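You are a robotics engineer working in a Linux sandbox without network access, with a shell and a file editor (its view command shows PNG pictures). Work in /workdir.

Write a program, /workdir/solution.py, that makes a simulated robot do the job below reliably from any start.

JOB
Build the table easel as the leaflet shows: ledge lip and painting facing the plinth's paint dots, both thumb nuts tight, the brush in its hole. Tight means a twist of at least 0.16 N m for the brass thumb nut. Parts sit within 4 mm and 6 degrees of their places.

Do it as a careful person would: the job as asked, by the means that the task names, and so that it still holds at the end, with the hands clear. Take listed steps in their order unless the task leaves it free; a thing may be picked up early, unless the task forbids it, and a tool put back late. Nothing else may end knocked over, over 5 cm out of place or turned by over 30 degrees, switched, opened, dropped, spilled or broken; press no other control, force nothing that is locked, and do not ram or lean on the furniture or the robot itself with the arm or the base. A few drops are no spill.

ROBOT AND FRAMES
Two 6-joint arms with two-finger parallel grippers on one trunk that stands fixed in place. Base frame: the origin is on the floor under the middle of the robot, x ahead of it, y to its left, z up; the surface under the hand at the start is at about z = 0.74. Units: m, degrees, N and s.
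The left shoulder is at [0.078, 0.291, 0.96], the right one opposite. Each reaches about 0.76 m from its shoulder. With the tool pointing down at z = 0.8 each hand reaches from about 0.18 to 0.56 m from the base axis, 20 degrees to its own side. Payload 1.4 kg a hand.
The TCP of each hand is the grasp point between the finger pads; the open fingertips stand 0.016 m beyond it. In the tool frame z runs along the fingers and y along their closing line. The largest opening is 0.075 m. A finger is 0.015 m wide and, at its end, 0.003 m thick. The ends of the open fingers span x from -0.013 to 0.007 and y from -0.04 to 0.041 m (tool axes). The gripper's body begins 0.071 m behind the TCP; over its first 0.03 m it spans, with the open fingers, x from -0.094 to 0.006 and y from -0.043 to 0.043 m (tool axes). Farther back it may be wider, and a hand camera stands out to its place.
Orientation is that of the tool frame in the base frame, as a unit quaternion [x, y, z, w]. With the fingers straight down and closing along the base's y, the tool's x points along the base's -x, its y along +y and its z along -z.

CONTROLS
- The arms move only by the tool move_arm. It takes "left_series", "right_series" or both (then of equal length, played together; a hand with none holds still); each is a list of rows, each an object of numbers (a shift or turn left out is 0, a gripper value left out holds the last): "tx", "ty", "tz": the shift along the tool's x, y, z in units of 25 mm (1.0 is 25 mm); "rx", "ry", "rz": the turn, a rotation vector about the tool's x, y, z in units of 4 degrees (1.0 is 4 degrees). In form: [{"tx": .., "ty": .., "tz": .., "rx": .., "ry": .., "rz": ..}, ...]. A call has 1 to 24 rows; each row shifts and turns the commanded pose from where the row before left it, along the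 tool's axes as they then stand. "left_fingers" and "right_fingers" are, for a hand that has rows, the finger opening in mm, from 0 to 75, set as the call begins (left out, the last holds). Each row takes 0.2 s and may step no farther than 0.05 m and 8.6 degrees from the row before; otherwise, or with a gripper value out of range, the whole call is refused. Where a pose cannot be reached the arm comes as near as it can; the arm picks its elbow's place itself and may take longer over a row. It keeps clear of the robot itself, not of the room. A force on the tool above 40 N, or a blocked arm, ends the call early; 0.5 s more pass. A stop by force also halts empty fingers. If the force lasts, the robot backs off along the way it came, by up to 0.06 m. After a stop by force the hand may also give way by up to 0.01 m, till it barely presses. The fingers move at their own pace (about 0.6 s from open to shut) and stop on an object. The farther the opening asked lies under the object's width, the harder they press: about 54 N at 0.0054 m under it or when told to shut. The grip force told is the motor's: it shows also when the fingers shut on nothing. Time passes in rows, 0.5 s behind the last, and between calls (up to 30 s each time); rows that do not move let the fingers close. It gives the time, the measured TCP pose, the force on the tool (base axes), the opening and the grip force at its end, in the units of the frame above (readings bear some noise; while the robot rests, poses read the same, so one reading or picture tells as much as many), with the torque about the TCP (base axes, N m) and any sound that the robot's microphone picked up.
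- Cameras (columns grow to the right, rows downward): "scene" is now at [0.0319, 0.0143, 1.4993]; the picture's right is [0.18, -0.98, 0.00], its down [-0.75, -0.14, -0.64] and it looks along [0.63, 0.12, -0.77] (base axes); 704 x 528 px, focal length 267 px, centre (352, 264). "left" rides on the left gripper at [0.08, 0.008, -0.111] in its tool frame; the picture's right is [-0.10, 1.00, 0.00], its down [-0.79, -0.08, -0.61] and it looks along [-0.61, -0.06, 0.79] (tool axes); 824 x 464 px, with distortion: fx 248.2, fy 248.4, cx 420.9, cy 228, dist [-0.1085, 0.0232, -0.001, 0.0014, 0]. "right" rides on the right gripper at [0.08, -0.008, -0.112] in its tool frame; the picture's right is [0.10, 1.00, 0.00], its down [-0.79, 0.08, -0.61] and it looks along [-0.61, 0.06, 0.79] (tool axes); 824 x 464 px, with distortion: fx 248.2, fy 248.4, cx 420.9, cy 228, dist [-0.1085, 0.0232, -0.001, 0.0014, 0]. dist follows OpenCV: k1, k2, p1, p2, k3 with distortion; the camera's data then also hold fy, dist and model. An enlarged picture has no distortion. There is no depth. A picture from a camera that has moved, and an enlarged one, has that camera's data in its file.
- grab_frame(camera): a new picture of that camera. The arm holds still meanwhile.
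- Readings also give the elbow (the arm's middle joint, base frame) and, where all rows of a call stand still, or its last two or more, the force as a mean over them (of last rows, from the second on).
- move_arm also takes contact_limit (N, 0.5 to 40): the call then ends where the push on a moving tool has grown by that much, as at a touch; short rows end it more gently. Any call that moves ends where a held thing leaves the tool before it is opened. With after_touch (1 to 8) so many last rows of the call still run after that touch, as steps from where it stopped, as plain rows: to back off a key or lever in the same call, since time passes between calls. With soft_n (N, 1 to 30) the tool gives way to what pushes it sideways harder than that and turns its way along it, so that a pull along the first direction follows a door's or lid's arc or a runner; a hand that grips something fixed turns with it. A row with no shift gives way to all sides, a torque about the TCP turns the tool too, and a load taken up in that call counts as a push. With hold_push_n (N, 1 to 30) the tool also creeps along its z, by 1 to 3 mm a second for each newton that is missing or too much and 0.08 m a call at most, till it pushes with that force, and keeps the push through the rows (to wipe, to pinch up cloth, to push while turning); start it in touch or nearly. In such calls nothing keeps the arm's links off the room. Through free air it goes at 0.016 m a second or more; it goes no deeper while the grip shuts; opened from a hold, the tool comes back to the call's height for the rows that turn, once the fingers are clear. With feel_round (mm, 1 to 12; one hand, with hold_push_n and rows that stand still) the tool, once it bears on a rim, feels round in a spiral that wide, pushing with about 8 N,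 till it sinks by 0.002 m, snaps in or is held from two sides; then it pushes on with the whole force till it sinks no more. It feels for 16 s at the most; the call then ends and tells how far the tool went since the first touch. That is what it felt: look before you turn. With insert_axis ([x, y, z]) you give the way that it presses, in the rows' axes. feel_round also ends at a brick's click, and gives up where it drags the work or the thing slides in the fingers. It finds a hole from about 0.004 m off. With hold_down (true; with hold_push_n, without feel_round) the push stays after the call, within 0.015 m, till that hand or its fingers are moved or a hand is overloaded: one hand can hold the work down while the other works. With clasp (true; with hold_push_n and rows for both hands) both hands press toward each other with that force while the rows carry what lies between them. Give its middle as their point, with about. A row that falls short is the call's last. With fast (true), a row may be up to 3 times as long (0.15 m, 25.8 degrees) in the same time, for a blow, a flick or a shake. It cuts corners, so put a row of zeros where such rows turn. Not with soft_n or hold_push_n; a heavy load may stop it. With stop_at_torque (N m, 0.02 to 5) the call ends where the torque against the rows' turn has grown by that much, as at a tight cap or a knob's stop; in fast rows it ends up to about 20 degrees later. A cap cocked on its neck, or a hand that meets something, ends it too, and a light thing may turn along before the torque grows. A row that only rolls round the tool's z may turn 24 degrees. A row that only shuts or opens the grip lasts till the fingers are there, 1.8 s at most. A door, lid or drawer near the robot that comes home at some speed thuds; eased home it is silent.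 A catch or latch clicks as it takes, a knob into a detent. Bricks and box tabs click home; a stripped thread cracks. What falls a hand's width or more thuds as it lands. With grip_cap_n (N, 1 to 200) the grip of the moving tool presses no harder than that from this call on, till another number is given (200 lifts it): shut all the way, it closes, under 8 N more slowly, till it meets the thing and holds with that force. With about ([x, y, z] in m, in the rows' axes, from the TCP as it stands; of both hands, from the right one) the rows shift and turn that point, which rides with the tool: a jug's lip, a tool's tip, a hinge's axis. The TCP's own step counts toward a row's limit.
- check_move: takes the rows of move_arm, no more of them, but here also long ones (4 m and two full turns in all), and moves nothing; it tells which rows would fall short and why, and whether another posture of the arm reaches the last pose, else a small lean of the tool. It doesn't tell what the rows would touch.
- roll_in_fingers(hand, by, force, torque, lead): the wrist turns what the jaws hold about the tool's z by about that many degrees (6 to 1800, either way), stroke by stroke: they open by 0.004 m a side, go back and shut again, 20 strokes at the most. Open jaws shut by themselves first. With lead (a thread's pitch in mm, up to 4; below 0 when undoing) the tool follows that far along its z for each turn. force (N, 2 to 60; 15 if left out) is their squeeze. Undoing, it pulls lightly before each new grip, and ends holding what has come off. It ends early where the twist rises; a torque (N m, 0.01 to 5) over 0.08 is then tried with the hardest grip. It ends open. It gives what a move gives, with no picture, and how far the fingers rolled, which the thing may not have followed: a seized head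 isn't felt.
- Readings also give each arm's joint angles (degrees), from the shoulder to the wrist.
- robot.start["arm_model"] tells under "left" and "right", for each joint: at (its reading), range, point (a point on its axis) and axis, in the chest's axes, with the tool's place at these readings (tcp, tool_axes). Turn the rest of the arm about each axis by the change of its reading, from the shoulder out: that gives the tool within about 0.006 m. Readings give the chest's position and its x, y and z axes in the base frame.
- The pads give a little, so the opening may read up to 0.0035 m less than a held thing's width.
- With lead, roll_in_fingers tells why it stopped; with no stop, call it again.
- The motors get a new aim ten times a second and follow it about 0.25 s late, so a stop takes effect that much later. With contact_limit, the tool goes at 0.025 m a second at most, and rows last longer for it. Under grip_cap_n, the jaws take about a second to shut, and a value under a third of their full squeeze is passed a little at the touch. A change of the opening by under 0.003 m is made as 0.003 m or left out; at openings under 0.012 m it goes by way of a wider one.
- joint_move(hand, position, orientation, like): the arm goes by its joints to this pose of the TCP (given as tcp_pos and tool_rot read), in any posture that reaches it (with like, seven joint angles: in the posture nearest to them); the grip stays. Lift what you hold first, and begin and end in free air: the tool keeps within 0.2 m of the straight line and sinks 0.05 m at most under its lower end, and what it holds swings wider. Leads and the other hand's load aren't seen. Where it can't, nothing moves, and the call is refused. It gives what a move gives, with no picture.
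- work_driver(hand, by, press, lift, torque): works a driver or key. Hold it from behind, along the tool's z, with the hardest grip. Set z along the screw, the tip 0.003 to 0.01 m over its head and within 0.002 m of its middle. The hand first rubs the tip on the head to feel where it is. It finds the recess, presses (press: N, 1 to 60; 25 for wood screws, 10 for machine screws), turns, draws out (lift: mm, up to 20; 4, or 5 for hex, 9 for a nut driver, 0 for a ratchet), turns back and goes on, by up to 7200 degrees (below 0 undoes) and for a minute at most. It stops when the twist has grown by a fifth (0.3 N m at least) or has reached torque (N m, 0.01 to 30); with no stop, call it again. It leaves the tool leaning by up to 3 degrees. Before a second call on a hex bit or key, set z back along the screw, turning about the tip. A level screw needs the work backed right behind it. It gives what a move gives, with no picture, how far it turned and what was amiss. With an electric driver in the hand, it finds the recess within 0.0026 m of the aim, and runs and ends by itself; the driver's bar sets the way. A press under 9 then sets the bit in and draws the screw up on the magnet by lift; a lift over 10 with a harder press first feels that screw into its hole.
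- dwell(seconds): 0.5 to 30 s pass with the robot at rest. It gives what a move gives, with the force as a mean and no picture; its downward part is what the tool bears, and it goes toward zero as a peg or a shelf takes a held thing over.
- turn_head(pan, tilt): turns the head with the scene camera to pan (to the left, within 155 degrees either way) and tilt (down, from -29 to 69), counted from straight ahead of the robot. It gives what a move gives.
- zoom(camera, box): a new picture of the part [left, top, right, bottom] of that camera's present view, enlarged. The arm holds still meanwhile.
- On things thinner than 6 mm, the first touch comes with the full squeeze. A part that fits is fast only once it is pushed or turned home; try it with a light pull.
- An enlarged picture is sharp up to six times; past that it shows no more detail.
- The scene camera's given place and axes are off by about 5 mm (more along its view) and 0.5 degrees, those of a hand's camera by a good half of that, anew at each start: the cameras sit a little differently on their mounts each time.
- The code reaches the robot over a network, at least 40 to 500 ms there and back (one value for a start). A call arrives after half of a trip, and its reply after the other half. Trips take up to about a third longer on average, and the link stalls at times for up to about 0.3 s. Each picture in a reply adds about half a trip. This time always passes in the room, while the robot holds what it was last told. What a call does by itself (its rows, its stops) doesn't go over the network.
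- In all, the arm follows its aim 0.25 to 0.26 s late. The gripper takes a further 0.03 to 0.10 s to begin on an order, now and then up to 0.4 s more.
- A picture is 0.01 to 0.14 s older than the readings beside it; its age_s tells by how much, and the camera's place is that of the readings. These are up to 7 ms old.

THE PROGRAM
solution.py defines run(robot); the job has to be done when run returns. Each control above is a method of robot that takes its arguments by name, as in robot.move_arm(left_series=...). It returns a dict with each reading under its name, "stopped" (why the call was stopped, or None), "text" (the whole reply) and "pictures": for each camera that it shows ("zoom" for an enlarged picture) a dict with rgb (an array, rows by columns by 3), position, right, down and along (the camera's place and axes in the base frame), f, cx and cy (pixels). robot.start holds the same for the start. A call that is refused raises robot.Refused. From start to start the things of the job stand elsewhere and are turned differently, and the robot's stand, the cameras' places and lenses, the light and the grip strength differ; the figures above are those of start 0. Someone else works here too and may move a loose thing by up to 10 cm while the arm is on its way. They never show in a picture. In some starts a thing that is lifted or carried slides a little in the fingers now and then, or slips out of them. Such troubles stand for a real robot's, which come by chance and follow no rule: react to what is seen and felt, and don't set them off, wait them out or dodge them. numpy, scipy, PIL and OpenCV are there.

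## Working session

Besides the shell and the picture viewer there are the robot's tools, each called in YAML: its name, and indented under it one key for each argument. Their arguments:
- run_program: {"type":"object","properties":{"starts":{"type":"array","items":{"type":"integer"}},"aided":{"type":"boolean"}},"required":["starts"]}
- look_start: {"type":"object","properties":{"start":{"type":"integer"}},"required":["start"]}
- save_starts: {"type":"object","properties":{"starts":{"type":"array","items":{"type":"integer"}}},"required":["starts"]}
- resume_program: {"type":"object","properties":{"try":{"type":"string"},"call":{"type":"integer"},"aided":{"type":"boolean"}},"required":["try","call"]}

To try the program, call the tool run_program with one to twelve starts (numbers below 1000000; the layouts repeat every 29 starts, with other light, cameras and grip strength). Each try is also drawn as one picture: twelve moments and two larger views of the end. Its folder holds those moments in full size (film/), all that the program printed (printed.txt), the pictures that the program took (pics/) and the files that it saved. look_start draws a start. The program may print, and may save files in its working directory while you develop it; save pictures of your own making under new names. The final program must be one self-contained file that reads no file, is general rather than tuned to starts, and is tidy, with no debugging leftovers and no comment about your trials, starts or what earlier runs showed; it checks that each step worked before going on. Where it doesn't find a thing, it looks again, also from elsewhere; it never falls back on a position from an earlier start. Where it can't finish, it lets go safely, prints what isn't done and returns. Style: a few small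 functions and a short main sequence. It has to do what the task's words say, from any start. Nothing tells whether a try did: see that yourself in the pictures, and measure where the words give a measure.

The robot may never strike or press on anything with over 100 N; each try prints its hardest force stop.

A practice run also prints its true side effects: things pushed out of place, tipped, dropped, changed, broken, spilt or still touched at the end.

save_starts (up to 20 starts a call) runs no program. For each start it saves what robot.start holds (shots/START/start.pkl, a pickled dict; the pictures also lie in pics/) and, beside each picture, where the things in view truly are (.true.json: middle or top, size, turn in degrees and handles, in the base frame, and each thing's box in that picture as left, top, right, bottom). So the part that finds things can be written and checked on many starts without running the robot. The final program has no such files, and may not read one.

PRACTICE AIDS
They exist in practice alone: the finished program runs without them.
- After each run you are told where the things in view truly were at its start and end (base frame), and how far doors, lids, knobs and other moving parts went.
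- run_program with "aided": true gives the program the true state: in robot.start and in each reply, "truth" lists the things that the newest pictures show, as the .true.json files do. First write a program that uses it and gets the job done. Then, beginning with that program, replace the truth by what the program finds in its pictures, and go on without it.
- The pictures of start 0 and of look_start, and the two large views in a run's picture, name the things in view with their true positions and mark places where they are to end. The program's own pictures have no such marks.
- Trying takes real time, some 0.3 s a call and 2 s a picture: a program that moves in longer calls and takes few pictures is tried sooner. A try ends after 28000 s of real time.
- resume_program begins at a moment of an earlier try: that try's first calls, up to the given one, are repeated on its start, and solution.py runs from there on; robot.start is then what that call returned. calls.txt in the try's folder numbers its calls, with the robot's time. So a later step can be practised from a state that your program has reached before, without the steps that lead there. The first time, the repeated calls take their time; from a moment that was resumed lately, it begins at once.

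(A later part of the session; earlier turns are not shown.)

```bash
cd /workdir; cat src/d_*.py src/e_*.py
```

```text
# ---------------------------------------------------------------- what is where

class Belief:
    """The small errors of every pose and calibration, estimated together as in a Kalman filter."""

    def __init__(self):
        self.x, self.P, self.table_front = np.zeros(0), np.zeros((0, 0)), 100.0

    def claim(self, count):
        self.x, self.P = np.pad(self.x, (0, count)), np.pad(self.P, (0, count))
        return np.arange(len(self.x) - count, len(self.x))

    def fade(self, slots, keep, covariance):
        self.x[slots] *= keep
        self.P[slots] *= keep
        self.P[:, slots] *= keep
        self.P[np.ix_(slots, slots)] += covariance

    def predict(self, camera, thing):
        """The thing's pose in the camera, and how it depends on the errors."""
        states = self.x + np.eye(len(self.x) + 1, len(self.x), -1) * 1e-3
        poses = inv(camera.pose(states)) @ thing.pose(states)
        return poses[0], untwist(inv(poses[0]) @ poses[1:]).T / 1e-3

    def update(self, camera, thing, seen, noise, fixed):
        """Takes in a sighting, unless it is too unlikely. The fixed errors stay as they are."""
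        start = self.x.copy()
        for _ in range(3):
            expected, H = self.predict(camera, thing)
            surprise = untwist(inv(expected) @ seen) + H @ (self.x - start)
            weight = inv(H @ self.P @ H.T + noise)
            gain = self.P @ H.T @ weight
            gain[fixed] = 0
            self.x = start + gain @ surprise
        if surprise @ weight @ surprise > 45:
            self.x = start
            return False
        rest = np.eye(len(start)) - gain @ H
        self.P = rest @ self.P @ rest.T + gain @ noise @ gain.T
        return True


belief = Belief()


def spread(sigma, axes=UP):
    """The covariance of a twist in the given axes, from its deviations along their parent's axes."""
    back = np.kron(np.eye(2), axes[:3, :3].T)
    return back * np.square(sigma) @ back.T


class Thing:
    """A part or a camera. It stands on the table or rides on a parent: an arm or the plinth."""

    def __init__(self, kind):
        self.kind, self.shape, self.slots = kind, SHAPES.get(kind), belief.claim(6)
        self.base, self.parent, self.seat, self.known = shift(450, 100, TABLE), None, None, False

    def own(self, state=None):
        return self.base @ twist((belief.x if state is None else state)[..., self.slots])

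    def pose(self, state=None):
        return self.parent.pose(state) @ self.own(state) if self.parent else self.own(state)

    def put(self, T, sigma, parent=None):
        self.parent, self.base, self.known = parent, inv(parent.pose()) @ T if parent else T, True
        belief.fade(self.slots, 0, spread(sigma, self.base))
        return self

    def lose(self):
        self.put(self.pose(), np.zeros(6))
        self.known, self.seat = False, None

    def loosen(self, sigma):
        belief.fade(self.slots, 1, spread(sigma, self.base))


def sight_test(view, camera, shape, bodies):
    """A test of whether points of the shape are in the picture and clear of the bodies (shapes with poses)."""
    camera = camera.pose()

    def in_sight(T, points, own=True):
        clear = view.holds(view.pixels(apply(T, points))) & (apply(T, points)[:, 2] > 10)
        for other, place, grow in [(shape, camera @ T, -0.3)] * own + bodies:
            there = inv(place) @ camera
            clear[clear] = ~other.hides(there[:3, 3], apply(there @ T, points[clear]), grow)
        return clear
    return in_sight


def guesses(view, shape, rest, centre, reach, bodies):
    """Likely poses, with scores, of a shape that lies as in rest but anywhere within reach of centre."""
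    to_camera, radius = inv(view.camera.pose()), norm(shape.high - shape.low) / 2
    spots, colours = apply(rest, shape.spots[:, 0]), shape.spot_colours
    upward = np.flatnonzero(shape.spots[:, 1] @ rest[2, :3] > -0.5)
    main, key = np.bincount(colours[upward]).argmax(), colours[upward].min()
    keys = upward[colours[upward] == key]
    keys = keys[spots[keys, 2] > np.sort(spots[keys, 2])[-6:][0] - 1]
    grid = np.stack(np.meshgrid(*[np.arange(-reach, reach, 2.0) + c for c in centre[:2]], spots[keys, 2].mean()), -1)
    grid = grid[grid[..., 0] > belief.table_front]
    grid = grid[view.sample(view.pixels(apply(to_camera, grid)), key + 2) > 0.3]
    around = view.pixels(apply(to_camera, grid[:, None] + level(circle(0, 0, 12 if key != main else 7, 8), 0)))
    edgy = np.hypot(view.sample(around, 0, 1), view.sample(around, 1, 1)).max(1) > 0.4
    grid = rng.permutation(grid[edgy & (view.sample(around, main + 2).mean(1) > 0.25)])[:3000]
    grid = grid[sight_test(view, view.camera, shape, bodies)(to_camera, grid, False)]
    if not len(grid):
        return []
    count = min(len(grid) * int(radius / 2), 20000)
    poses = (shift(*np.resize(grid, (count, 3)).T[:2]) @ turn('z', rng.uniform(0, 360, count))
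             @ shift(*-spots[rng.choice(keys, count)].T[:2]) @ rest)
    edges = shape.edges[(shape.edges[:, 2:4] @ rest[2, :3]).max(1) > -0.5]
    edges = some(edges[showing(edges, to_camera @ some(poses, 6)).any(0)], 48)
    chosen = np.concatenate([some(upward[colours[upward] == c], 12) for c in set(colours[upward])])
    coarse = np.log2(view.focal[0] / np.median(apply(to_camera, grid)[:, 2]) * min(radius / 6, 6))
    for stage, step in enumerate((9, 4.5, 2, 0)):
        blur = int(np.clip(coarse - 0.6 * stage + 0.5, 0, 5))
        scores = view.colour_score(shape.spots[chosen], colours[chosen], to_camera @ poses, max(blur - 2, 0))
        poses, scores = (a[np.argsort(-scores)[:1500]] for a in (poses, scores))
        scores = 0.5 * scores + view.edge_score(edges, to_camera @ poses, blur) - taken(view, shape, poses, bodies)
        order = np.argsort(-scores)
        cells = np.c_[poses[order, :2, 3] / max(8, radius / 4), poses[order, :2, :2].reshape(-1, 4) * 2].round()
        best = order[np.sort(np.unique(cells, axis=0, return_index=True)[1])[:20 - 5 * stage]]
        if not step:
            return list(zip(scores[best], poses[best]))
        poses = np.repeat(poses[best], 60, 0)
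        jitter = rng.normal(0, step, (len(poses), 4)) * [1, 1, 0.5, min(60 / radius, 2)] * rng.random((len(poses), 1))
        poses[:, :3, :3] = (turn('z', jitter[:, 3]) @ poses)[:, :3, :3]
        poses[:, :3, 3] += jitter[:, :3]


def taken(view, shape, poses, bodies):
    """Whether what the picture shows at each pose belongs to a part that is known already."""
    eye, filled = view.camera.pose()[:3, 3], np.zeros(len(poses), bool)
    for other, T, _ in bodies:
        near = norm(poses[:, :3, 3] - T[:3, 3], axis=1) < norm(other.high) + 40
        if other in PART_SHAPES and near.any():
            points = apply(poses[near], 0.7 * some(shape.edges, 9)[:, 0]).reshape(-1, 3)
            points += 30 * (points - eye) / norm(points - eye, axis=1, keepdims=True)
            covered = other.hides(apply(inv(T), eye[None])[0], apply(inv(T), points), 1)
            filled[near] |= covered.reshape(-1, 9).mean(1) > 0.7
    return filled


def sighting(view, thing, T, covariance, bodies):
    """Fits the thing near T, a pose in the camera. Gives a score from 0 to 1, the pose and its noise."""
    shape, in_sight = thing.shape, sight_test(view, view.camera, thing.shape, bodies)
    seen, noise, score = fit(view, shape, T, covariance, in_sight)
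    shown = in_sight(seen, shape.spots[:, 0]) & facing(shape.spots[:, 0], shape.spots[:, 1], seen)
    if shown.sum() > 3:
        score = 0.75 * score + 0.25 * view.colour_score(shape.spots[shown], shape.spot_colours[shown], seen)
    size = norm(shape.high - shape.low)
    ray = np.r_[inv(seen)[:3, 3], 0, 0, 0] * (0.002 + 0.1 / size)
    return score, seen, noise + np.outer(ray, ray) + spread([0.1] * 3 + [0.03 + 12 / size] * 3)


def heading_of(T, rest):
    """By how much the rest is turned about the vertical to match T."""
    if lean(rest) % 180 < 1:
        return yaw(T @ inv(rest))
    return np.degrees(np.arctan2(T[1, 2], T[0, 2]) - np.arctan2(rest[1, 2], rest[0, 2]))


def grounded(shape, T, eye, bodies):
    """The pose T, moved along the line of sight till the shape rests on the table or on what stands there."""
    below = [(other, P) for other, P, _ in bodies if other in SHAPES.values()]
    if shape is SHAPES['plinth'] or not any(other in BOARDS for other, _ in below):
        return T
    low, high = np.sort(apply(T, shape.corners)[:, 2])[[0, -1]]
    levels = TABLE + np.arange(0, 9 if high - low > 80 else 47, 2)
    poses = shift(*np.outer(T[:3, 3] - eye, (levels - low) / (T[2, 3] - eye[2]))) @ T
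    middle, half = (shape.high + shape.low) / 2, (shape.high - shape.low) / 2
    soles = apply(poses, middle + (some(shape.points, 150) - middle) * np.maximum(1 - 9 / half, 0))
    soles[..., 2] = levels[:, None] + 1
    free = np.all([other.distance(apply(inv(P), soles)).min(1) > 0 for other, P in below], 0)
    return poses[free.argmax() if free.any() else -1]


def search(thing, views, centre, reach, bodies, enough=0.55):
    """Looks for the thing within reach of centre, and puts it where it matches best. Gives the score."""
    def laid(T, view, rest):
        T = shift(*T[:3, 3]) @ turn('z', heading_of(T, rest)) @ shift(*-rest[:3, 3]) @ rest
        eye = view.camera.pose()[:3, 3]
        return grounded(shape, shift(*(T[:3, 3] - eye) * (rest[2, 3] - T[2, 3]) / (T[2, 3] - eye[2])) @ T, eye, bodies)

    def match(T, view, rest):
        camera, T = view.camera.pose(), laid(T, view, rest)
        depth = 0.012 * np.r_[(inv(T) @ camera)[:3, 3], 0, 0, 0]
        doubt = spread([4, 4, 4, tip, tip, 3], T) + np.outer(depth, depth)
        score, seen, noise = sighting(view, thing, inv(camera) @ T, doubt, bodies)
        edges = shape.edges[showing(shape.edges, seen)]
        shown = sight_test(view, view.camera, shape, bodies)(seen, edges[:, 0], False).mean()
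        whole = view.holds(view.pixels(apply(seen, edges[:, 0]))).all()
        score *= min(1, 0.6 + 0.6 * shown) * (0.8 + 0.2 * whole) * ~taken(view, shape, camera @ seen[None], bodies)[0]
        return score, camera @ seen, view, rest, noise

    shape, (drop, tip) = thing.shape, WOBBLE.get(thing.kind, (5, 5))
    rests = [shift(z=TABLE + height) @ way for way, height in RESTS[thing.kind]]
    found = [(*guess, view, rest) for view in views for rest in rests
             for guess in guesses(view, shape, rest, centre, reach, bodies)]
    matches = [match(*guess[1:]) for guess in sorted(found, key=lambda guess: -guess[0])[:4 + 2 * len(rests)]]
    if not matches:
        return 0
    _, T, view, rest, _ = max(matches, key=lambda m: m[0])
    matches += [match(T @ twin, view, rest) for twin in TWINS.get(thing.kind, [])]
    score, T, view, rest, noise = max(matches, key=lambda m: m[0])
    if score > enough:
        spin = 0 if thing.kind in ROUND and lean(rest) < 1 else 10
        thing.put(laid(T, view, rest), [30, 30, drop, tip, tip, spin])
        belief.update(view.camera, thing, inv(view.camera.pose()) @ T, noise, view.camera.slots)
    return score


ON_SIDE = turn('x', 90)
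RESTS = {'plinth': [(UP, 26)], 'canvas': [(UP, 58)], 'brush': [(ON_SIDE, 8), (UP, 75.5)], 'ledge': [(UP, 24)],
         'clamp bar': [(UP, 24)], 'rail': [(UP, 21)], 'upright': [(ON_SIDE, 24)], 'spacer': [(UP, 16), (ON_SIDE, 19)],
         'nut': [(UP, 10), (turn('x', 50), 14)]}
WOBBLE = {'plinth': (0.01, 0.01), 'canvas': (1, 1), 'brush': (2, 1), 'spacer': (4, 10), 'nut': (4, 12), 'upright': (2, 0.7)}
TWINS = {'upright': [shift(z=-26) @ turn('y', 180), UP], 'ledge': [turn('z', 180), shift(-21) @ turn('z', 180)]}
ROUND, BOARDS = ('nut', 'brush'), [SHAPES['bar board'], SHAPES['upright board']]
SUPPORTS = BOARDS + [SHAPES['room'], SHAPES['plinth']]
PART_SHAPES = [SHAPES[kind] for kind in RESTS if kind != 'plinth']


# ---------------------------------------------------------------- arms

LIMITS = np.array([[-148, -88, 2, -88, 2, -118], [173, 118, 175, 88, 178, 118]], float)
UPPER_ARM, FOREARM, WRIST, HAND = 264.0, np.array([-60.0, 0, 245]), 74.0, np.array([44, 0, 166.4])
STIFFNESS = np.array([80, 80, 80, 10, 10, 10]) * 1000 * np.radians(1) ** 2
LAG = np.array([0.35, 0.65, 0.6, 0.6, 0.3, 0.35])  # how far friction holds a moving joint behind its aim
ROW_UNITS = np.array([25] * 3 + [4] * 3)
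WRIST_SHIFT = np.array([[4.2, 0, -0.77], [0, 2.9, 0], [0, -0.77, 0]])  # what the arm makes up for a degree's wrist error


def frames(side, q):
    """Upper arm, forearm, wrist and tool at joint angles q, seen from the shoulder."""
    upper = turn('z', side * q[..., 0]) @ shift(20) @ turn('y', q[..., 1])
    fore = upper @ shift(z=UPPER_ARM) @ turn('y', q[..., 2])
    wrist = fore @ shift(*FOREARM) @ turn('y', q[..., 3])
    hand = wrist @ shift(z=WRIST) @ turn('x', side * (q[..., 4] - 90)) @ turn('z', side * q[..., 5])
    return [upper, fore, wrist, hand @ shift(*HAND)]


def joint_angles(side, T):
    """The joint angles for tool poses T, seen from the shoulder. Out of reach, the elbow's angle is too small."""
    x, y, z = np.moveaxis(T[..., :3, 3] - T[..., :3, :3] @ HAND, -1, 0)
    azimuth, fore, bend = np.arctan2(y, x), norm(FOREARM), np.arctan2(-FOREARM[0], FOREARM[2])
    M = turn('z', -np.degrees(azimuth)) @ T
    pitch = np.arctan2(M[..., 0, 2], M[..., 2, 2]) % (2 * np.pi)
    r, z = np.hypot(x, y) - 20 - WRIST * np.sin(pitch), z - WRIST * np.cos(pitch)
    stretch = (r * r + z * z - UPPER_ARM ** 2 - fore ** 2) / (2 * UPPER_ARM * fore)
    elbow = np.arccos(np.clip(stretch, -1, 1))
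    shoulder = np.arctan2(r, z) - np.arctan2(fore * np.sin(elbow), UPPER_ARM + fore * np.cos(elbow))
    swing, roll = -np.arcsin(np.clip(M[..., 1, 2], -1, 1)), np.arctan2(M[..., 1, 0], M[..., 1, 1])
    return np.degrees(np.stack([side * azimuth, shoulder, elbow + bend, pitch - shoulder - elbow - bend,
                                side * swing + np.pi / 2, side * roll], -1))


def margin(q):
    """How many degrees the joints keep from their ends, and the arm from being stretched out or folded up."""
    elbow = np.minimum(q[..., 2] - 28, 158 - q[..., 2] - 0.45 * q[..., 3])
    return np.minimum(np.minimum(q - LIMITS[0], LIMITS[1] - q).min(-1), elbow)


def weight_on_joints(q):
    upper, fore, hand = np.moveaxis(np.sin(np.radians(np.cumsum(q[..., 1:4], -1) - [0, 14, 0])), -1, 0)
    wrist = hand * (0.08 + 0.065 * np.sin(np.radians(q[..., 4])))
    return np.stack([0 * wrist, wrist + 0.45 * fore + 0.87 * upper, wrist + 0.45 * fore, wrist, 0 * wrist, 0 * wrist], -1)


def joint_response(side, q):
    """How many degrees the joints turn for each mm that the tool is shifted, damped near the stretched arm."""
    upper, fore, wrist, tool = frames(side, q)
    hinges = np.stack([upper * 0 + UP, upper, fore, wrist] + [tool @ shift(*-HAND)] * 2, -3)
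    axes = np.stack([side * hinges[..., 0, :3, 2], upper[..., :3, 1], fore[..., :3, 1], wrist[..., :3, 1],
                     side * wrist[..., :3, 0], side * tool[..., :3, 2]], -2)
    moves = np.concatenate([np.cross(axes, tool[..., None, :3, 3] - hinges[..., :3, 3]) / 1000, axes], -1)
    return np.degrees(np.linalg.solve(moves @ np.swapaxes(moves, -1, -2) + 0.018 ** 2 * np.eye(6), moves[..., :3])) / 1000


def camera_pose(picture):
    axes = np.transpose([picture['right'], picture['down'], picture['along']])
    return pose(np.multiply(picture['position'], 1000), Rotation.from_matrix(axes))


class Arm:
    """An arm whose true pose differs from its readings by errors that the belief learns."""

    def __init__(self, robot, name):
        self.robot, self.name, self.side = robot, name, 1 if name == 'right' else -1
        self.shoulder, self.slots = shift(60, -300 * self.side, 960), belief.claim(24)
        self.reply, self.held, self.opening, self.droop = robot.start, None, 75, np.zeros(6)
        self.aim = self.reading()
        self.q = joint_angles(self.side, self.aim)
        self.mount = inv(self.shoulder @ self.aim) @ camera_pose(robot.start['pictures'][name])
        self.camera = Thing(name)
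        self.forget()

    def forget(self):
        shoulder, joints, sag, offset, passing = [2] * 3 + [0.6] * 3, [0.4] * 3 + [4, 2, 2.5], [0.7] * 3, [2] * 3, [0.12] * 6
        belief.fade(self.slots, 0, np.diag(np.square(shoulder + joints + sag + offset + passing)))
        self.camera.put(self.pose() @ self.mount, [2.5, 2.5, 4, 0.3, 0.3, 0.3], self)

    def reading(self):
        place, quaternion = self.reply[self.name + '_tcp_pos'], self.reply[self.name + '_tool_rot']
        return inv(self.shoulder) @ pose(np.multiply(place, 1000), Rotation.from_quat(quaternion))

    def width(self):
        return self.reply[self.name + '_width'] * 1000

    def torque(self):
        """The twist about the vertical with which the tool is held back when it turns clockwise."""
        return self.reply[self.name + '_moment'][2]

    def _errors(self, q, state=None):
        """The shoulder's true pose, the errors of the joints, and the shift of the tool that is part of them."""
        e = (belief.x if state is None else state)[..., self.slots]
        sag = weight_on_joints(q) * e[..., [12, 12, 13, 14, 14, 14]]
        offset = e[..., 9:12] @ WRIST_SHIFT * [1, self.side, 1] + e[..., 15:18]
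        bent = (joint_response(self.side, q) @ offset[..., None])[..., 0]
        return self.shoulder @ twist(e[..., :6]), e[..., 6:12] + e[..., 18:] + sag + bent, offset

    def links(self, q, state=None):
        shoulder, offsets, _ = self._errors(q, state)
        return [shoulder @ T for T in frames(self.side, q + offsets)]

    def pose(self, state=None):
        return self.links(self.q, state)[-1]

    def solve(self, T):
        """The joint readings at which the tool truly stands at T, and their margin."""
        shoulder, _, offset = self._errors(self.q)
        wanted, back = np.reshape(inv(shoulder) @ T, (-1, 4, 4)), shift(*-offset)
        plain = joint_angles(self.side, back @ wanted)
        q = plain - belief.x[self.slots[6:12]]
        room, left = margin(q), np.flatnonzero(margin(q) > -12)
        for _ in range(8):
            true = q[left] + self._errors(q[left])[1]
            got = frames(self.side, true)[-1]
            miss = norm((got - wanted[left])[:, :3] * [100, 100, 100, 1], axis=(1, 2))
            room[left] = np.minimum(np.minimum(margin(q[left]), margin(true)), 30 - 20 * miss)
            q[left] += np.clip(plain[left] - joint_angles(self.side, back @ got), -8, 8)
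            left = left[(miss > 0.3) & (margin(q[left]) > -8)]
            if not len(left):
                break
        return q.reshape(T.shape[:-2] + (6,)), room.reshape(T.shape[:-2])

    def bodies(self, q, opening=None):
        """The arm's shapes with their poses at joint readings q, without what it holds."""
        opening = self.opening if opening is None else opening
        return list(zip(LINKS + [hand_shape(round(opening))], self.links(q)))

    def note(self, reply):
        self.reply = reply
        q = joint_angles(self.side, self.reading())
        keep = np.exp(-norm(q - self.q) / 40)
        belief.fade(self.slots[18:], keep, np.eye(6) * 0.12 ** 2 * (1 - keep ** 2))
        self.q = q

    def call(self, aim, rows, **options):
        self.note(self.robot.move_arm(**{self.name + '_series': rows}, **options))
        stop = self.reply['stopped']
        if not stop and norm((self.reading() - aim)[:3, 3]) > 15:
            stop = next((f'is {key[key.index("out of reach"):]}' for key in self.reply if 'out of reach' in key), None)
        self.aim, self.droop = (self.reading(), np.zeros(6)) if stop else (aim, self.droop)
        if stop and 'torque grew' not in stop:
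            raise (Trouble if self.reply['stopped'] else NoWay)(f'the {self.name} arm {stop}')

    def bends(self, path):
        """How many degrees the joints' errors change from step to step. They follow at about one degree a row."""
        return abs(np.diff(self._errors(path)[1], axis=0)).max(1)

    def send(self, path, **options):
        """Aims the joints at each entry of path in turn."""
        aims, tools = [self.aim], frames(self.side, path)[-1]
        tools[:, :3, :3] = twist(self.droop)[:3, :3] @ tools[:, :3, :3]
        for aim, bend in zip(shift(*self.droop[:3]) @ tools, self.bends(np.vstack([self.q, path]))):
            move = untwist(inv(aims[-1]) @ aim)
            aims.extend(between(aims[-1], aim, int(max(norm(move[:3]) / 48, norm(move[3:]) / 8.3, bend)) + 1))
        for part in np.array_split(aims[1:], (len(aims) + 22) // 24):
            reached, rows = self.aim, []
            for aim in part:
                row = (untwist(inv(reached) @ aim) / ROW_UNITS).round(2)
                reached = reached @ twist(row * ROW_UNITS)
                rows.append(dict(zip(('tx', 'ty', 'tz', 'rx', 'ry', 'rz'), row.tolist())))
            self.call(reached, rows, **options)
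            if self.reply['stopped']:
                break

    def trace(self, path, force=(0, 0, 0), tip=UP, **options):
        """Goes through the joint angles, aiming ahead by the friction and by the force that the tip is to exert."""
        tips = (frames(self.side, path[:, None] + np.eye(7, 6, -1) * 0.01)[-1] @ tip)[..., :3, 3]
        give = ((tips[:, 1:] - tips[:, :1]) / 0.01 * np.reshape(force, (-1, 1, 3))).sum(-1) / STIFFNESS
        aims = path + give + LAG * np.tanh(np.diff(np.vstack([self.q, path]), axis=0) / 0.08)
        self.send(np.vstack([aims, aims[-1]]), **options)

    def follow(self, corners, step=36, **options):
        """Goes by straight lines in the joints, at most step mm a row, easing in and out."""
        corners = np.vstack([self.q, corners])
        fine = np.vstack([np.linspace(a, b, 200 // len(corners) + 2) for a, b in zip(corners, corners[1:])])
        tools = frames(self.side, fine)[-1]
        moves = untwist(inv(tools[:-1]) @ tools[1:])
        rows = np.max([norm(moves[:, :3], axis=1) / step, norm(moves[:, 3:], axis=1) / 7, self.bends(fine) / 0.85], 0)
        way = np.r_[0, np.cumsum(rows)]
        pace = np.r_[0.5, np.ones(int(way[-1])), 0.5]
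        marks = np.cumsum(pace) / pace.sum() * way[-1]
        self.trace(np.transpose([np.interp(marks, way, joint) for joint in fine.T]), **options)

    def joints(self, poses):
        q, room = self.solve(poses)
        if room.min() < -2:
            raise Trouble(f'out of reach of the {self.name} arm')
        return q

    def line(self, T, step=15, **options):
        """Goes straight to T."""
        self.follow(self.joints(between(self.pose(), T, 8)), step, **options)

    def travel(self, corners, step):
        """Goes through free air, and learns how far the arm comes to rest from its aim."""
        self.follow(corners, step)
        lack = (frames(self.side, corners[-1])[-1] - self.reading())[:3, 3]
        self.droop = np.r_[self.droop[:3] + 0.4 * lack, 0, 0, 0]

    def settle(self, T, within=0.9, weights=(1, 1, 0.3), tip=UP):
        """Comes down on T afresh till friction leaves the tip, a pose in the tool, close to its place."""
        def miss():
            return norm(((self.pose() - T) @ tip)[:3, 3] * weights)

        before, most = self.droop, np.repeat([7, 1.5], 3)
        for _ in range(5):
            if miss() < within:
                break
            self.trace(self.joints(shift(z=np.array([5.0, 10, 8, 5, 2, 0])) @ T))
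            got = self.pose()
            lack = np.r_[(T - got)[:3, 3], untwist(T @ inv(got))[3:]]
            self.droop = np.clip(self.droop + 0.6 * lack, before - most, before + most)
            if norm(lack[:3]) > 14 or norm(lack[3:]) > 2.2:
                break
        if miss() > within + 4:  # something is in the way
            self.droop = before

    def relax(self):
        """Stops pushing on whatever the tool touches."""
        self.trace(self.q[None])

    def fingers(self, opening, force=200.0):
        self.call(self.aim, [{}], grip_cap_n=force, **{self.name + '_fingers': float(opening)})
        self.opening = max(opening, self.width())

    def grips(self, width):
        return abs(self.width() - width) < 4
```

```bash
cd /workdir; cat src/f_*.py src/g_*.py
```

```text
# ---------------------------------------------------------------- planning

def clearance(moving, fixed, enough=20.0):
    """For each of a row of placings, how far the moving bodies keep from the fixed ones."""
    def inside(shape, poses, other):
        middle, radius = (shape.low + shape.high) / 2, norm(shape.high - shape.low) / 2
        near = np.flatnonzero((gaps > -3) & (other.distance(apply(poses, middle[None])[:, 0]) < radius + enough))
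        for rows in np.array_split(near, len(near) // 200 + 1):
            points = apply(poses[rows], shape.points)
            close = ((points > other.low - enough) & (points < other.high + enough)).all(-1)
            np.minimum.at(gaps, rows[np.nonzero(close)[0]], other.distance(points[close]))

    gaps = np.full(len(moving[0][1]), enough)
    for other, T in fixed:
        for shape, poses in moving[::-1]:
            if shape is not LINKS[0] or other is SHAPES['room']:
                inside(shape, inv(T) @ poses, other)
                if other.spacing < 20:
                    inside(other, inv(poses) @ T, shape)
    return gaps


def route(arm, goal, fixed):
    """Corners, in joint angles, of a way to goal on which the arm and what it holds keep clear."""
    def gaps(q):
        bodies = arm.bodies(q)
        if arm.held:
            bodies.append((arm.held.shape, bodies[-1][1] @ inv(arm.pose()) @ arm.held.pose()))
        return clearance(bodies, fixed, 30.0)

    def wanted(q):
        return np.minimum(25, np.minimum(*[gap - 1 + 0.6 * abs(q - end).max(1) for gap, end in zip(at_ends, ends)]))

    def vias(end, other):
        """The end itself, and free places above it, nearer the robot, and round about."""
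        raised, room = arm.solve(shift(*box((0, -70), [0], (25, 60, 110, 170, 240)).T) @ arm.links(end)[-1])
        swung = rng.normal([0, -0.5, -0.2, 0.3, 0, 0], [0.3, 0.4, 0.5, 0.5, 0.3, 0.3], (24, 6))
        swung = end + np.linspace(5, 60, 24)[:, None] * swung + rng.uniform(0, 0.4, (24, 1)) * (other - end)
        q = np.vstack([raised[room > 3], np.clip(swung, LIMITS[0] + [8, 45, 45, 5, 12, 5], LIMITS[1] - 10)])
        return [tuple(joints) for joints in [end, *q[(gaps(q) > wanted(q)) & (margin(q) > 0)]]]

    @functools.cache
    def lack(a, b):
        q = np.linspace(a, b, int(abs(np.subtract(a, b)).max() / 2.5) + 2)
        return max(0, (wanted(q) - gaps(q)).max())

    ends, best = np.array([arm.q, goal]), (14, None)
    at_ends = gaps(ends)
    ways = [(tuple(arm.q), a, b, tuple(goal)) for a, b in itertools.product(vias(*ends), vias(*ends[::-1]))]
    ways.sort(key=lambda way: norm(np.diff(way, axis=0) * [1, 1, 1, 0.7, 0.6, 0.25], axis=1).sum())
    for way in ways:
        legs = (way[:2], way[2:], way[1:3])
        if all(lack(*leg) < best[0] for leg in legs):
            best = max(lack(*leg) for leg in legs), way
        if best[0] < 0.5 or lack.cache_info().currsize > 250:
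            break
    if best[1] is None:
        raise NoWay(f'no free way for the {arm.name} arm')
    return np.array(best[1][1:])


class Grasps:
    """The ways to hold a part: tool poses in its frame, with a cost each. Fingers that are set askew turn the part."""

    def __init__(self, kind, width, points, headings, tilts, skews=(0,), shies=(8,)):
        self.width, self.opening = width, min(75, width + 20)
        rows = list(itertools.product(enumerate(points), headings, tilts, shies))
        held = np.array([shift(*p) @ pointing(heading, tilt)[0] @ shift(z=-shy) for (_, p), heading, tilt, shy in rows])
        cost = np.array([0.3 * rank + abs(tilt) / 90 + (shy - shies[0]) / 3 for (rank, _), _, tilt, shy in rows])
        fits = clearance([(hand_shape(self.opening), held)], [(SHAPES[kind], UP)]) > 4
        self.held, self.skew = np.tile(held[fits], (len(skews), 1, 1)), np.repeat(skews, fits.sum())
        self.taken, self.cost = self.held.copy(), np.tile(cost[fits], len(skews)) + abs(self.skew) / 6
        self.taken[:, :3, :3] = (turn('z', self.skew) @ self.held)[:, :3, :3]
        if kind == 'spacer':  # either end may count as its top
            steep = lean(self.held) < 140
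            self.taken = np.vstack([self.taken, turn('x', 180) @ self.taken[steep]])
            self.held, self.skew, self.cost = (np.concatenate([a, a[steep]]) for a in (self.held, self.skew, self.cost))
        lying = RESTS[kind][0][0]
        lowest = apply(lying @ self.held, hand_shape(width).corners)[..., 2].min(1)
        self.undercut = np.maximum(0, apply(lying, SHAPES[kind].corners)[:, 2].min() - lowest)


ALL_ROUND, SQUARE, ALONG = range(0, 360, 15), range(0, 360, 90), (-90, 90)
OFFSETS = (0, 15, -15, 30, -30)
GRASPS = {
    'upright': Grasps('upright', 16, [(0, 0, z) for z in (20, 35, 0, -20)], SQUARE, range(40, 101, 5), shies=(4, 11)),
    'spacer': Grasps('spacer', 30, [(0, 0, 1), (0, 0, 5)], SQUARE, range(-70, 81, 5), (0, 15, -15, 30, -30)),
    'ledge': Grasps('ledge', 54, [(-10.6, y, 2) for y in OFFSETS], ALONG, range(-40, 51, 5)),
    'clamp bar': Grasps('clamp bar', 32, [(0, y, 1) for y in OFFSETS], ALONG, range(-40, 51, 5), shies=(8, 11)),
    'rail': Grasps('rail', 24, [(0, y, 1) for y in OFFSETS], ALONG, range(-40, 51, 5), shies=(8, 12.5)),
    'canvas': Grasps('canvas', 12, [(0, y, 30) for y in (0, 20, -20, 40, -40)], ALONG, range(-40, 91, 10),
                     (0, 8, -8, 16, -16, 24, -24)),
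    'nut': Grasps('nut', 28, [(0, 0, 2.5)], ALL_ROUND, range(-70, 71, 7), shies=(10, 13)),
    'brush': Grasps('brush', 12, [(0, 0, 10), (0, 0, -10)], ALL_ROUND, range(20, 91, 10), shies=(4, 11.5, 13.5)),
}


def backed_off(T, distance=45.0):
    """Tool poses drawn back and up."""
    way = [0, 0, 1] - T[..., :3, 2]
    return shift(*np.moveaxis(distance * way / norm(way, axis=-1, keepdims=True), -1, 0)) @ T


def strain(arm, stages, opening, fixed, wanted=True, spare=0):
    """The cost of standing at a series of stages, each a row of tool poses: infinite where the arm cannot."""
    solved = [arm.solve(T) for T in stages]
    room = np.min([room for _, room in solved], 0)
    cost = np.where((room > 2 + spare) & wanted, np.maximum(0, 12 - room) ** 2 / 60, np.inf)
    for q, _ in solved:
        left = np.isfinite(cost)
        moving = arm.bodies(q[left], opening)
        for body in fixed * bool(left.any()):
            wish = 5.0 if body[0] in SUPPORTS else 11.0
            gaps = clearance(moving, [body], wish)
            cost[left] += np.where(gaps > 0.5 + spare, 1.7 * (1 - gaps / wish) ** 2, np.inf)
    return cost


def pick_costs(arm, kind, T, fixed):
    """For each grasp, the cost of taking up or setting down a part that lies at T."""
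    grasps = GRASPS[kind]
    tools = T @ grasps.taken
    stages = [tools, backed_off(tools), backed_off(tools, 20), shift(z=35) @ tools]
    return grasps.cost + strain(arm, stages, grasps.opening, fixed)


def place_costs(arm, kind, seat, held, fixed, spare=0):
    """For each tool pose in the part, the best way to lower it to its seat: cost, turn and height of letting go."""
    fitting = FITTINGS[kind]
    tools, back = np.unique(products(fitting.turns, held).round(3) + 0, axis=0, return_inverse=True)
    cost, lowest, going = np.zeros(len(tools)), np.full(len(tools), np.inf), np.ones(len(tools), bool)
    for height in np.linspace(fitting.depth + 15, 0, int(fitting.depth / 12) + 3):
        here = strain(arm, [shift(z=height) @ seat @ tools], GRASPS[kind].width + 10, fixed, going, spare)
        going &= np.isfinite(here)
        cost[going], lowest[going] = np.maximum(cost, here)[going], height
    cost = np.where(lowest <= fitting.slide, cost + lowest / 25 + 3 * (lowest > 78), np.inf)
    back = back.reshape(len(fitting.turns), -1)
    best = cost[back].argmin(0)
    chosen = back[best, np.arange(len(held))]
    return cost[chosen], fitting.turns[best], lowest[chosen]


class Fitting:
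    """How a part goes in, at places and a height on the plinth. Above its seat it comes clear of everything at
    depth, and meets the rims of other things at the heights of the mouths.
    It may be left to slide the last part of the way."""

    def __init__(self, places, height, depth, mouths, slide, symmetry):
        self.seats, self.depth, self.mouths, self.slide = [shift(*p, height) for p in places], depth, mouths, slide
        self.turns = turn('z', np.arange(symmetry) * 360 / symmetry)


POSTS, MIDDLE = [(POST_X, POST_Y), (POST_X, -POST_Y)], [(POST_X, 0)]
FITTINGS = {'upright': Fitting(POSTS, 83, 20, {'plinth': 20}, 0, 4), 'spacer': Fitting(POSTS, 12, 186, {'upright': 160}, 110, 4),
            'ledge': Fitting(MIDDLE, 32, 162, {'upright': 136}, 100, 1), 'canvas': Fitting(MIDDLE, 82, 12, {'ledge': 8}, 0, 1),
            'clamp bar': Fitting(MIDDLE, 135, 58, {'upright': 33, 'canvas': 5}, 0, 2),
            'rail': Fitting(MIDDLE, 165, 26, {'upright': 26}, 0, 2), 'nut': Fitting(POSTS, 185, 9, {'rail': 9}, 0, 24),
            'brush': Fitting([BRUSH_HOLE], 47.5, 20, {'plinth': 20}, 0, 24)}


# ---------------------------------------------------------------- looking

PARTS = ['canvas', 'brush', 'clamp bar', 'ledge', 'rail', 'upright', 'upright', 'spacer', 'spacer', 'nut', 'nut']
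PARK = {'left': shift(280, 480, 1120) @ pointing(35, 65)[0], 'right': shift(300, -360, 1120) @ pointing(-10, 65)[0]}
NUDGED = np.array([1.0, 1.0, 0, 0, 0, 0.4])
WHOLE_TABLE = (480, 50)


def flat(T, height):
    return shift(T[0, 3], T[1, 3], height) @ turn('z', yaw(T))


class Bench:
    """The robot, the things before it, and the ways of looking at them."""

    def __init__(self, robot):
        self.robot, self.arms = robot, [Arm(robot, 'left'), Arm(robot, 'right')]
        self.lenses = {name: Lens(picture) for name, picture in robot.start['pictures'].items()}
        self.head = Thing('scene').put(camera_pose(robot.start['pictures']['scene']), [5, 5, 8, 0.5, 0.5, 0.5])
        self.plinth, self.room, self.parts = Thing('plinth'), Thing('room'), [Thing(kind) for kind in PARTS]
        self.things = [self.plinth, Thing('deck').put(UP, np.zeros(6))] + self.parts

    def other(self, arm):
        return self.arms[arm is self.arms[0]]

    def bodies(self, *but):
        """The shapes and poses of all that is known, but for the given things and arms."""
        things = [(t.shape, t.pose()) for t in self.things if t.known and t not in but]
        return things + [body for arm in self.arms if arm not in but for body in arm.bodies(arm.q)]

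    def screens(self, thing):
        """What may hide the thing from a camera, each with a margin."""
        return [(shape, T, 12 if shape in LINKS else 1 if shape in SHAPES.values() else 2.5)
                for shape, T in self.bodies(thing) if shape is not SHAPES['room']]

    def look(self, camera, *things, points=None):
        """A new picture, enlarged to show the things or the points."""
        if things:
            points = np.vstack([apply(thing.pose(), thing.shape.points) for thing in things])
        if points is None:
            picture = self.robot.grab_frame(camera=camera.kind)['pictures'][camera.kind]
        else:
            box = self.lenses[camera.kind].box(apply(inv(camera.pose()), points))
            picture = self.robot.zoom(camera=camera.kind, box=box)['pictures']['zoom']
        return View(picture, camera)

    def observe(self, thing, view, enough=0.5, tries=2):
        """Corrects the belief by where the thing shows in the view. Only the plinth calibrates the robot.
        Gives the score of the sighting, or 0."""
        robot = np.concatenate([self.head.slots] + [np.r_[arm.slots[:18], arm.camera.slots] for arm in self.arms])
        expected, H = belief.predict(view.camera, thing)
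        doubt, screens, best = H @ belief.P @ H.T + spread([0.3] * 6), self.screens(thing), (0,)
        for _ in range(tries):
            best = max(best, sighting(view, thing, expected, doubt, screens), key=lambda seen: seen[0])
            if best[0] > enough + 0.25:
                break
        fixed = [] if thing is self.plinth else robot
        return best[0] * (best[0] > enough and belief.update(view.camera, thing, *best[1:], fixed))

    def see(self, thing, camera):
        return self.observe(thing, self.look(camera, thing))

    def go(self, arm, q):
        arm.travel(route(arm, q, self.bodies(arm, arm.held)), 24 if arm.held else 36)

    def park(self, *arms):
        for arm in arms:
            q = arm.solve(PARK[arm.name])[0]
            if abs(q - arm.q).max() > 8:
                self.go(arm, q)

    def tiles(self):
        return [self.look(self.head, points=box((170, 790), (y - 240, y + 240), [TABLE + 20]))
                for y in (-340, -80, 180, 460)]

    def reconsider(self, thing, view, enough):
        """Searches afresh around the thing's place. Tells whether it matches well enough there in some pose."""
        reach = norm(thing.shape.high - thing.shape.low) / 2 + 20
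        return search(thing, [view], thing.pose()[:3, 3], reach, self.screens(thing), enough) > enough

    def find(self, thing, views, middle=WHOLE_TABLE, reach=620):
        """Searches the views for the thing, and makes sure of each likely place by an enlarged picture."""
        screens = self.screens(thing)
        for _ in range(3):
            score = search(thing, views, middle, reach, screens, 0.5)
            if score <= 0.5:
                break
            around = apply(thing.pose(), thing.shape.corners)[:, None] + box((-20, 20), (-20, 20), [0])
            if self.reconsider(thing, self.look(views[0].camera, points=around.reshape(-1, 3)), 0.62) or score > 0.78:
                return True
            screens.append((thing.shape, thing.pose(), 1))
            thing.lose()
        return False

    def lookouts(self, last):
        """Ever more pictures, each with the middle and reach of what it shows: near the last place first."""
        for arm in self.arms:
            if norm(arm.pose()[:3, 3] - last) < 130 and not arm.held:
                yield [self.look(arm.camera)], last, 130
        self.park(*self.arms)
        yield [self.look(self.head, points=box((-150, 150), (-150, 150), [0]) + [*last[:2], TABLE + 20])], last, 170
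        yield self.tiles(), WHOLE_TABLE, 620
        regions = box((360, 600), self.plinth.pose()[1, 3] + np.array([-440, -220, 0, 220, 440]), [TABLE + 18])
        for middle in sorted(regions, key=lambda middle: norm(middle - last)):
            arm = self.arms[int(middle[1] < 0)]
            self.park(self.other(arm))
            if not arm.held and self.watch(arm, middle + box(*[np.linspace(-110, 110, 5)] * 2, [0]), steep=0.95):
                yield [self.look(arm.camera)], middle, 200

    def locate(self, thing):
        """Looks for a thing that is not where it was thought to be."""
        for views, middle, reach in self.lookouts(thing.pose()[:3, 3]):
            if self.find(thing, views, middle, reach):
                return thing
        raise Trouble(f'the {thing.kind} was not found')

    def mind_plinth(self):
        """Checks where the plinth stands, since it is loose on the table."""
        self.plinth.loosen(NUDGED)
        if not self.see(self.plinth, self.head):
            self.park(*self.arms)
            self.plinth.loosen(6 * NUDGED)
            if not self.see(self.plinth, self.head):
                self.locate(self.plinth)

    def survey(self):
        """Finds the plinth, the parts and what else stands on the table."""
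        self.park(*self.arms)
        views = self.tiles()
        if not self.find(self.plinth, views):
            self.locate(self.plinth)
        self.plinth.put(flat(self.plinth.pose(), TABLE + 26), [20, 20, 0, 0, 0, 3])
        self.see(self.plinth, self.head)
        self.things.append(self.room.put(flat(self.plinth.pose(), TABLE), np.zeros(6)))
        belief.table_front = self.plinth.pose()[0, 3] - 235
        whole, (canvas, brush, *others) = self.look(self.head), self.parts
        self.find(canvas, views)
        self.find(brush, views)
        for kind, anchor, sigma in (('bar board', canvas, (4, 4, 2)), ('upright board', brush, (4, 4, 5)),
                                    ('leaflet', self.plinth, (25, 40, 8))):
            if anchor.known:
                T = flat(anchor.pose(), TABLE) @ shift(295 * (kind == 'leaflet'))
                T[:3, :3] = (anchor if anchor is canvas else self.plinth).pose()[:3, :3]
                self.things.append(Thing(kind).put(flat(T, TABLE), [*sigma[:2], 0, 0, 0, sigma[2]]))
                self.observe(self.things[-1], whole, 0.45, 4)
        for thing in others:
            self.find(thing, views)

    def viewpoints(self, arm, points, bodies):
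        """Joint angles from which the hand's camera faces the points, its place there, and the share of them it sees."""
        azimuth, slope, far, roll, up, aside = rng.uniform([0, 105, 170, 0, 14, -25], [360, 170, 420, 360, 28, 25], (5000, 6)).T
        cameras = (shift(*points.mean(0)) @ turn('z', azimuth) @ turn('y', slope) @ shift(z=-far)
                   @ turn('z', roll) @ turn('x', -up) @ turn('y', aside))
        q, room = arm.solve(cameras @ inv(arm.mount))
        usable = np.flatnonzero(room > 8)[:300]
        usable = usable[clearance(arm.bodies(q[usable]), bodies, 50.0) > 45]
        q, cameras, lens = q[usable], cameras[usable], self.lenses[arm.name]
        pixels = lens.pixels(apply(inv(cameras), points))
        seen = lens.holds(pixels, 10) & (pixels[..., 1] < 0.42 * lens.size[1])
        for shape, T in bodies:
            for i, point in enumerate(apply(inv(T), points)):
                seen[:, i] &= ~shape.hides(point, apply(inv(T), cameras[:, :3, 3]), 8 * (shape in LINKS))
        return q, cameras[:, :3, 3], seen.mean(1)

    def watch(self, arm, points, across=None, coming=(), steep=0.6):
        """Brings the free hand to where it sees the points, if possible across the line of sight of another eye.
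        It keeps away from bodies that are still coming."""
        q, eyes, share = self.viewpoints(arm, points, self.bodies(arm) + list(coming))
        rays = eyes - points.mean(0)
        far = norm(rays, axis=1)
        costs = -3 * share / (share.max(initial=0) + 0.01) + far / 500 + abs(q - arm.q).max(1) / 300 + abs(rays[:, 2] / far - steep)
        if across is not None:
            other = across - points.mean(0)
            costs += 1.5 * (rays @ other / far / norm(other)) ** 2
        for joints in q[np.argsort(costs)[:4]]:
            with contextlib.suppress(NoWay):
                self.go(arm, joints)
                return True
        return False

    def calibrate(self, arm):
        """Learns the arm's errors from pictures of the plinth, taken in postures far apart from each other."""
        self.mind_plinth()
        arm.forget()
        arm.fingers(75)
        q, _, share = self.viewpoints(arm, apply(self.plinth.pose(), level(square(0, 0, 50, 85), 3)), self.bodies(arm))
        q = q[(share >= min(np.median(share), 0.75)) & (q[:, 2] > 60)]
        chosen = list(q[np.argsort(abs(q[:, 5]))[:1]])
        while len(chosen) < min(8, len(q)):
            chosen.append(q[norm((q[:, None] - chosen) * [1, 1, 1, 1, 1, 0.4], axis=-1).min(1).argmax()])
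        good = 0
        for joints in sorted(chosen, key=lambda joints: joints[5]):
            with contextlib.suppress(NoWay):
                self.go(arm, joints)
                self.robot.dwell(seconds=3 if good < 2 else 0.5)
                good += self.observe(self.plinth, self.look(arm.camera), 0.55, 10) > 0
        self.park(arm)
        if good < 4 or not self.see(self.plinth, self.head):
            raise Trouble(f'the {arm.name} hand could not be calibrated')
```

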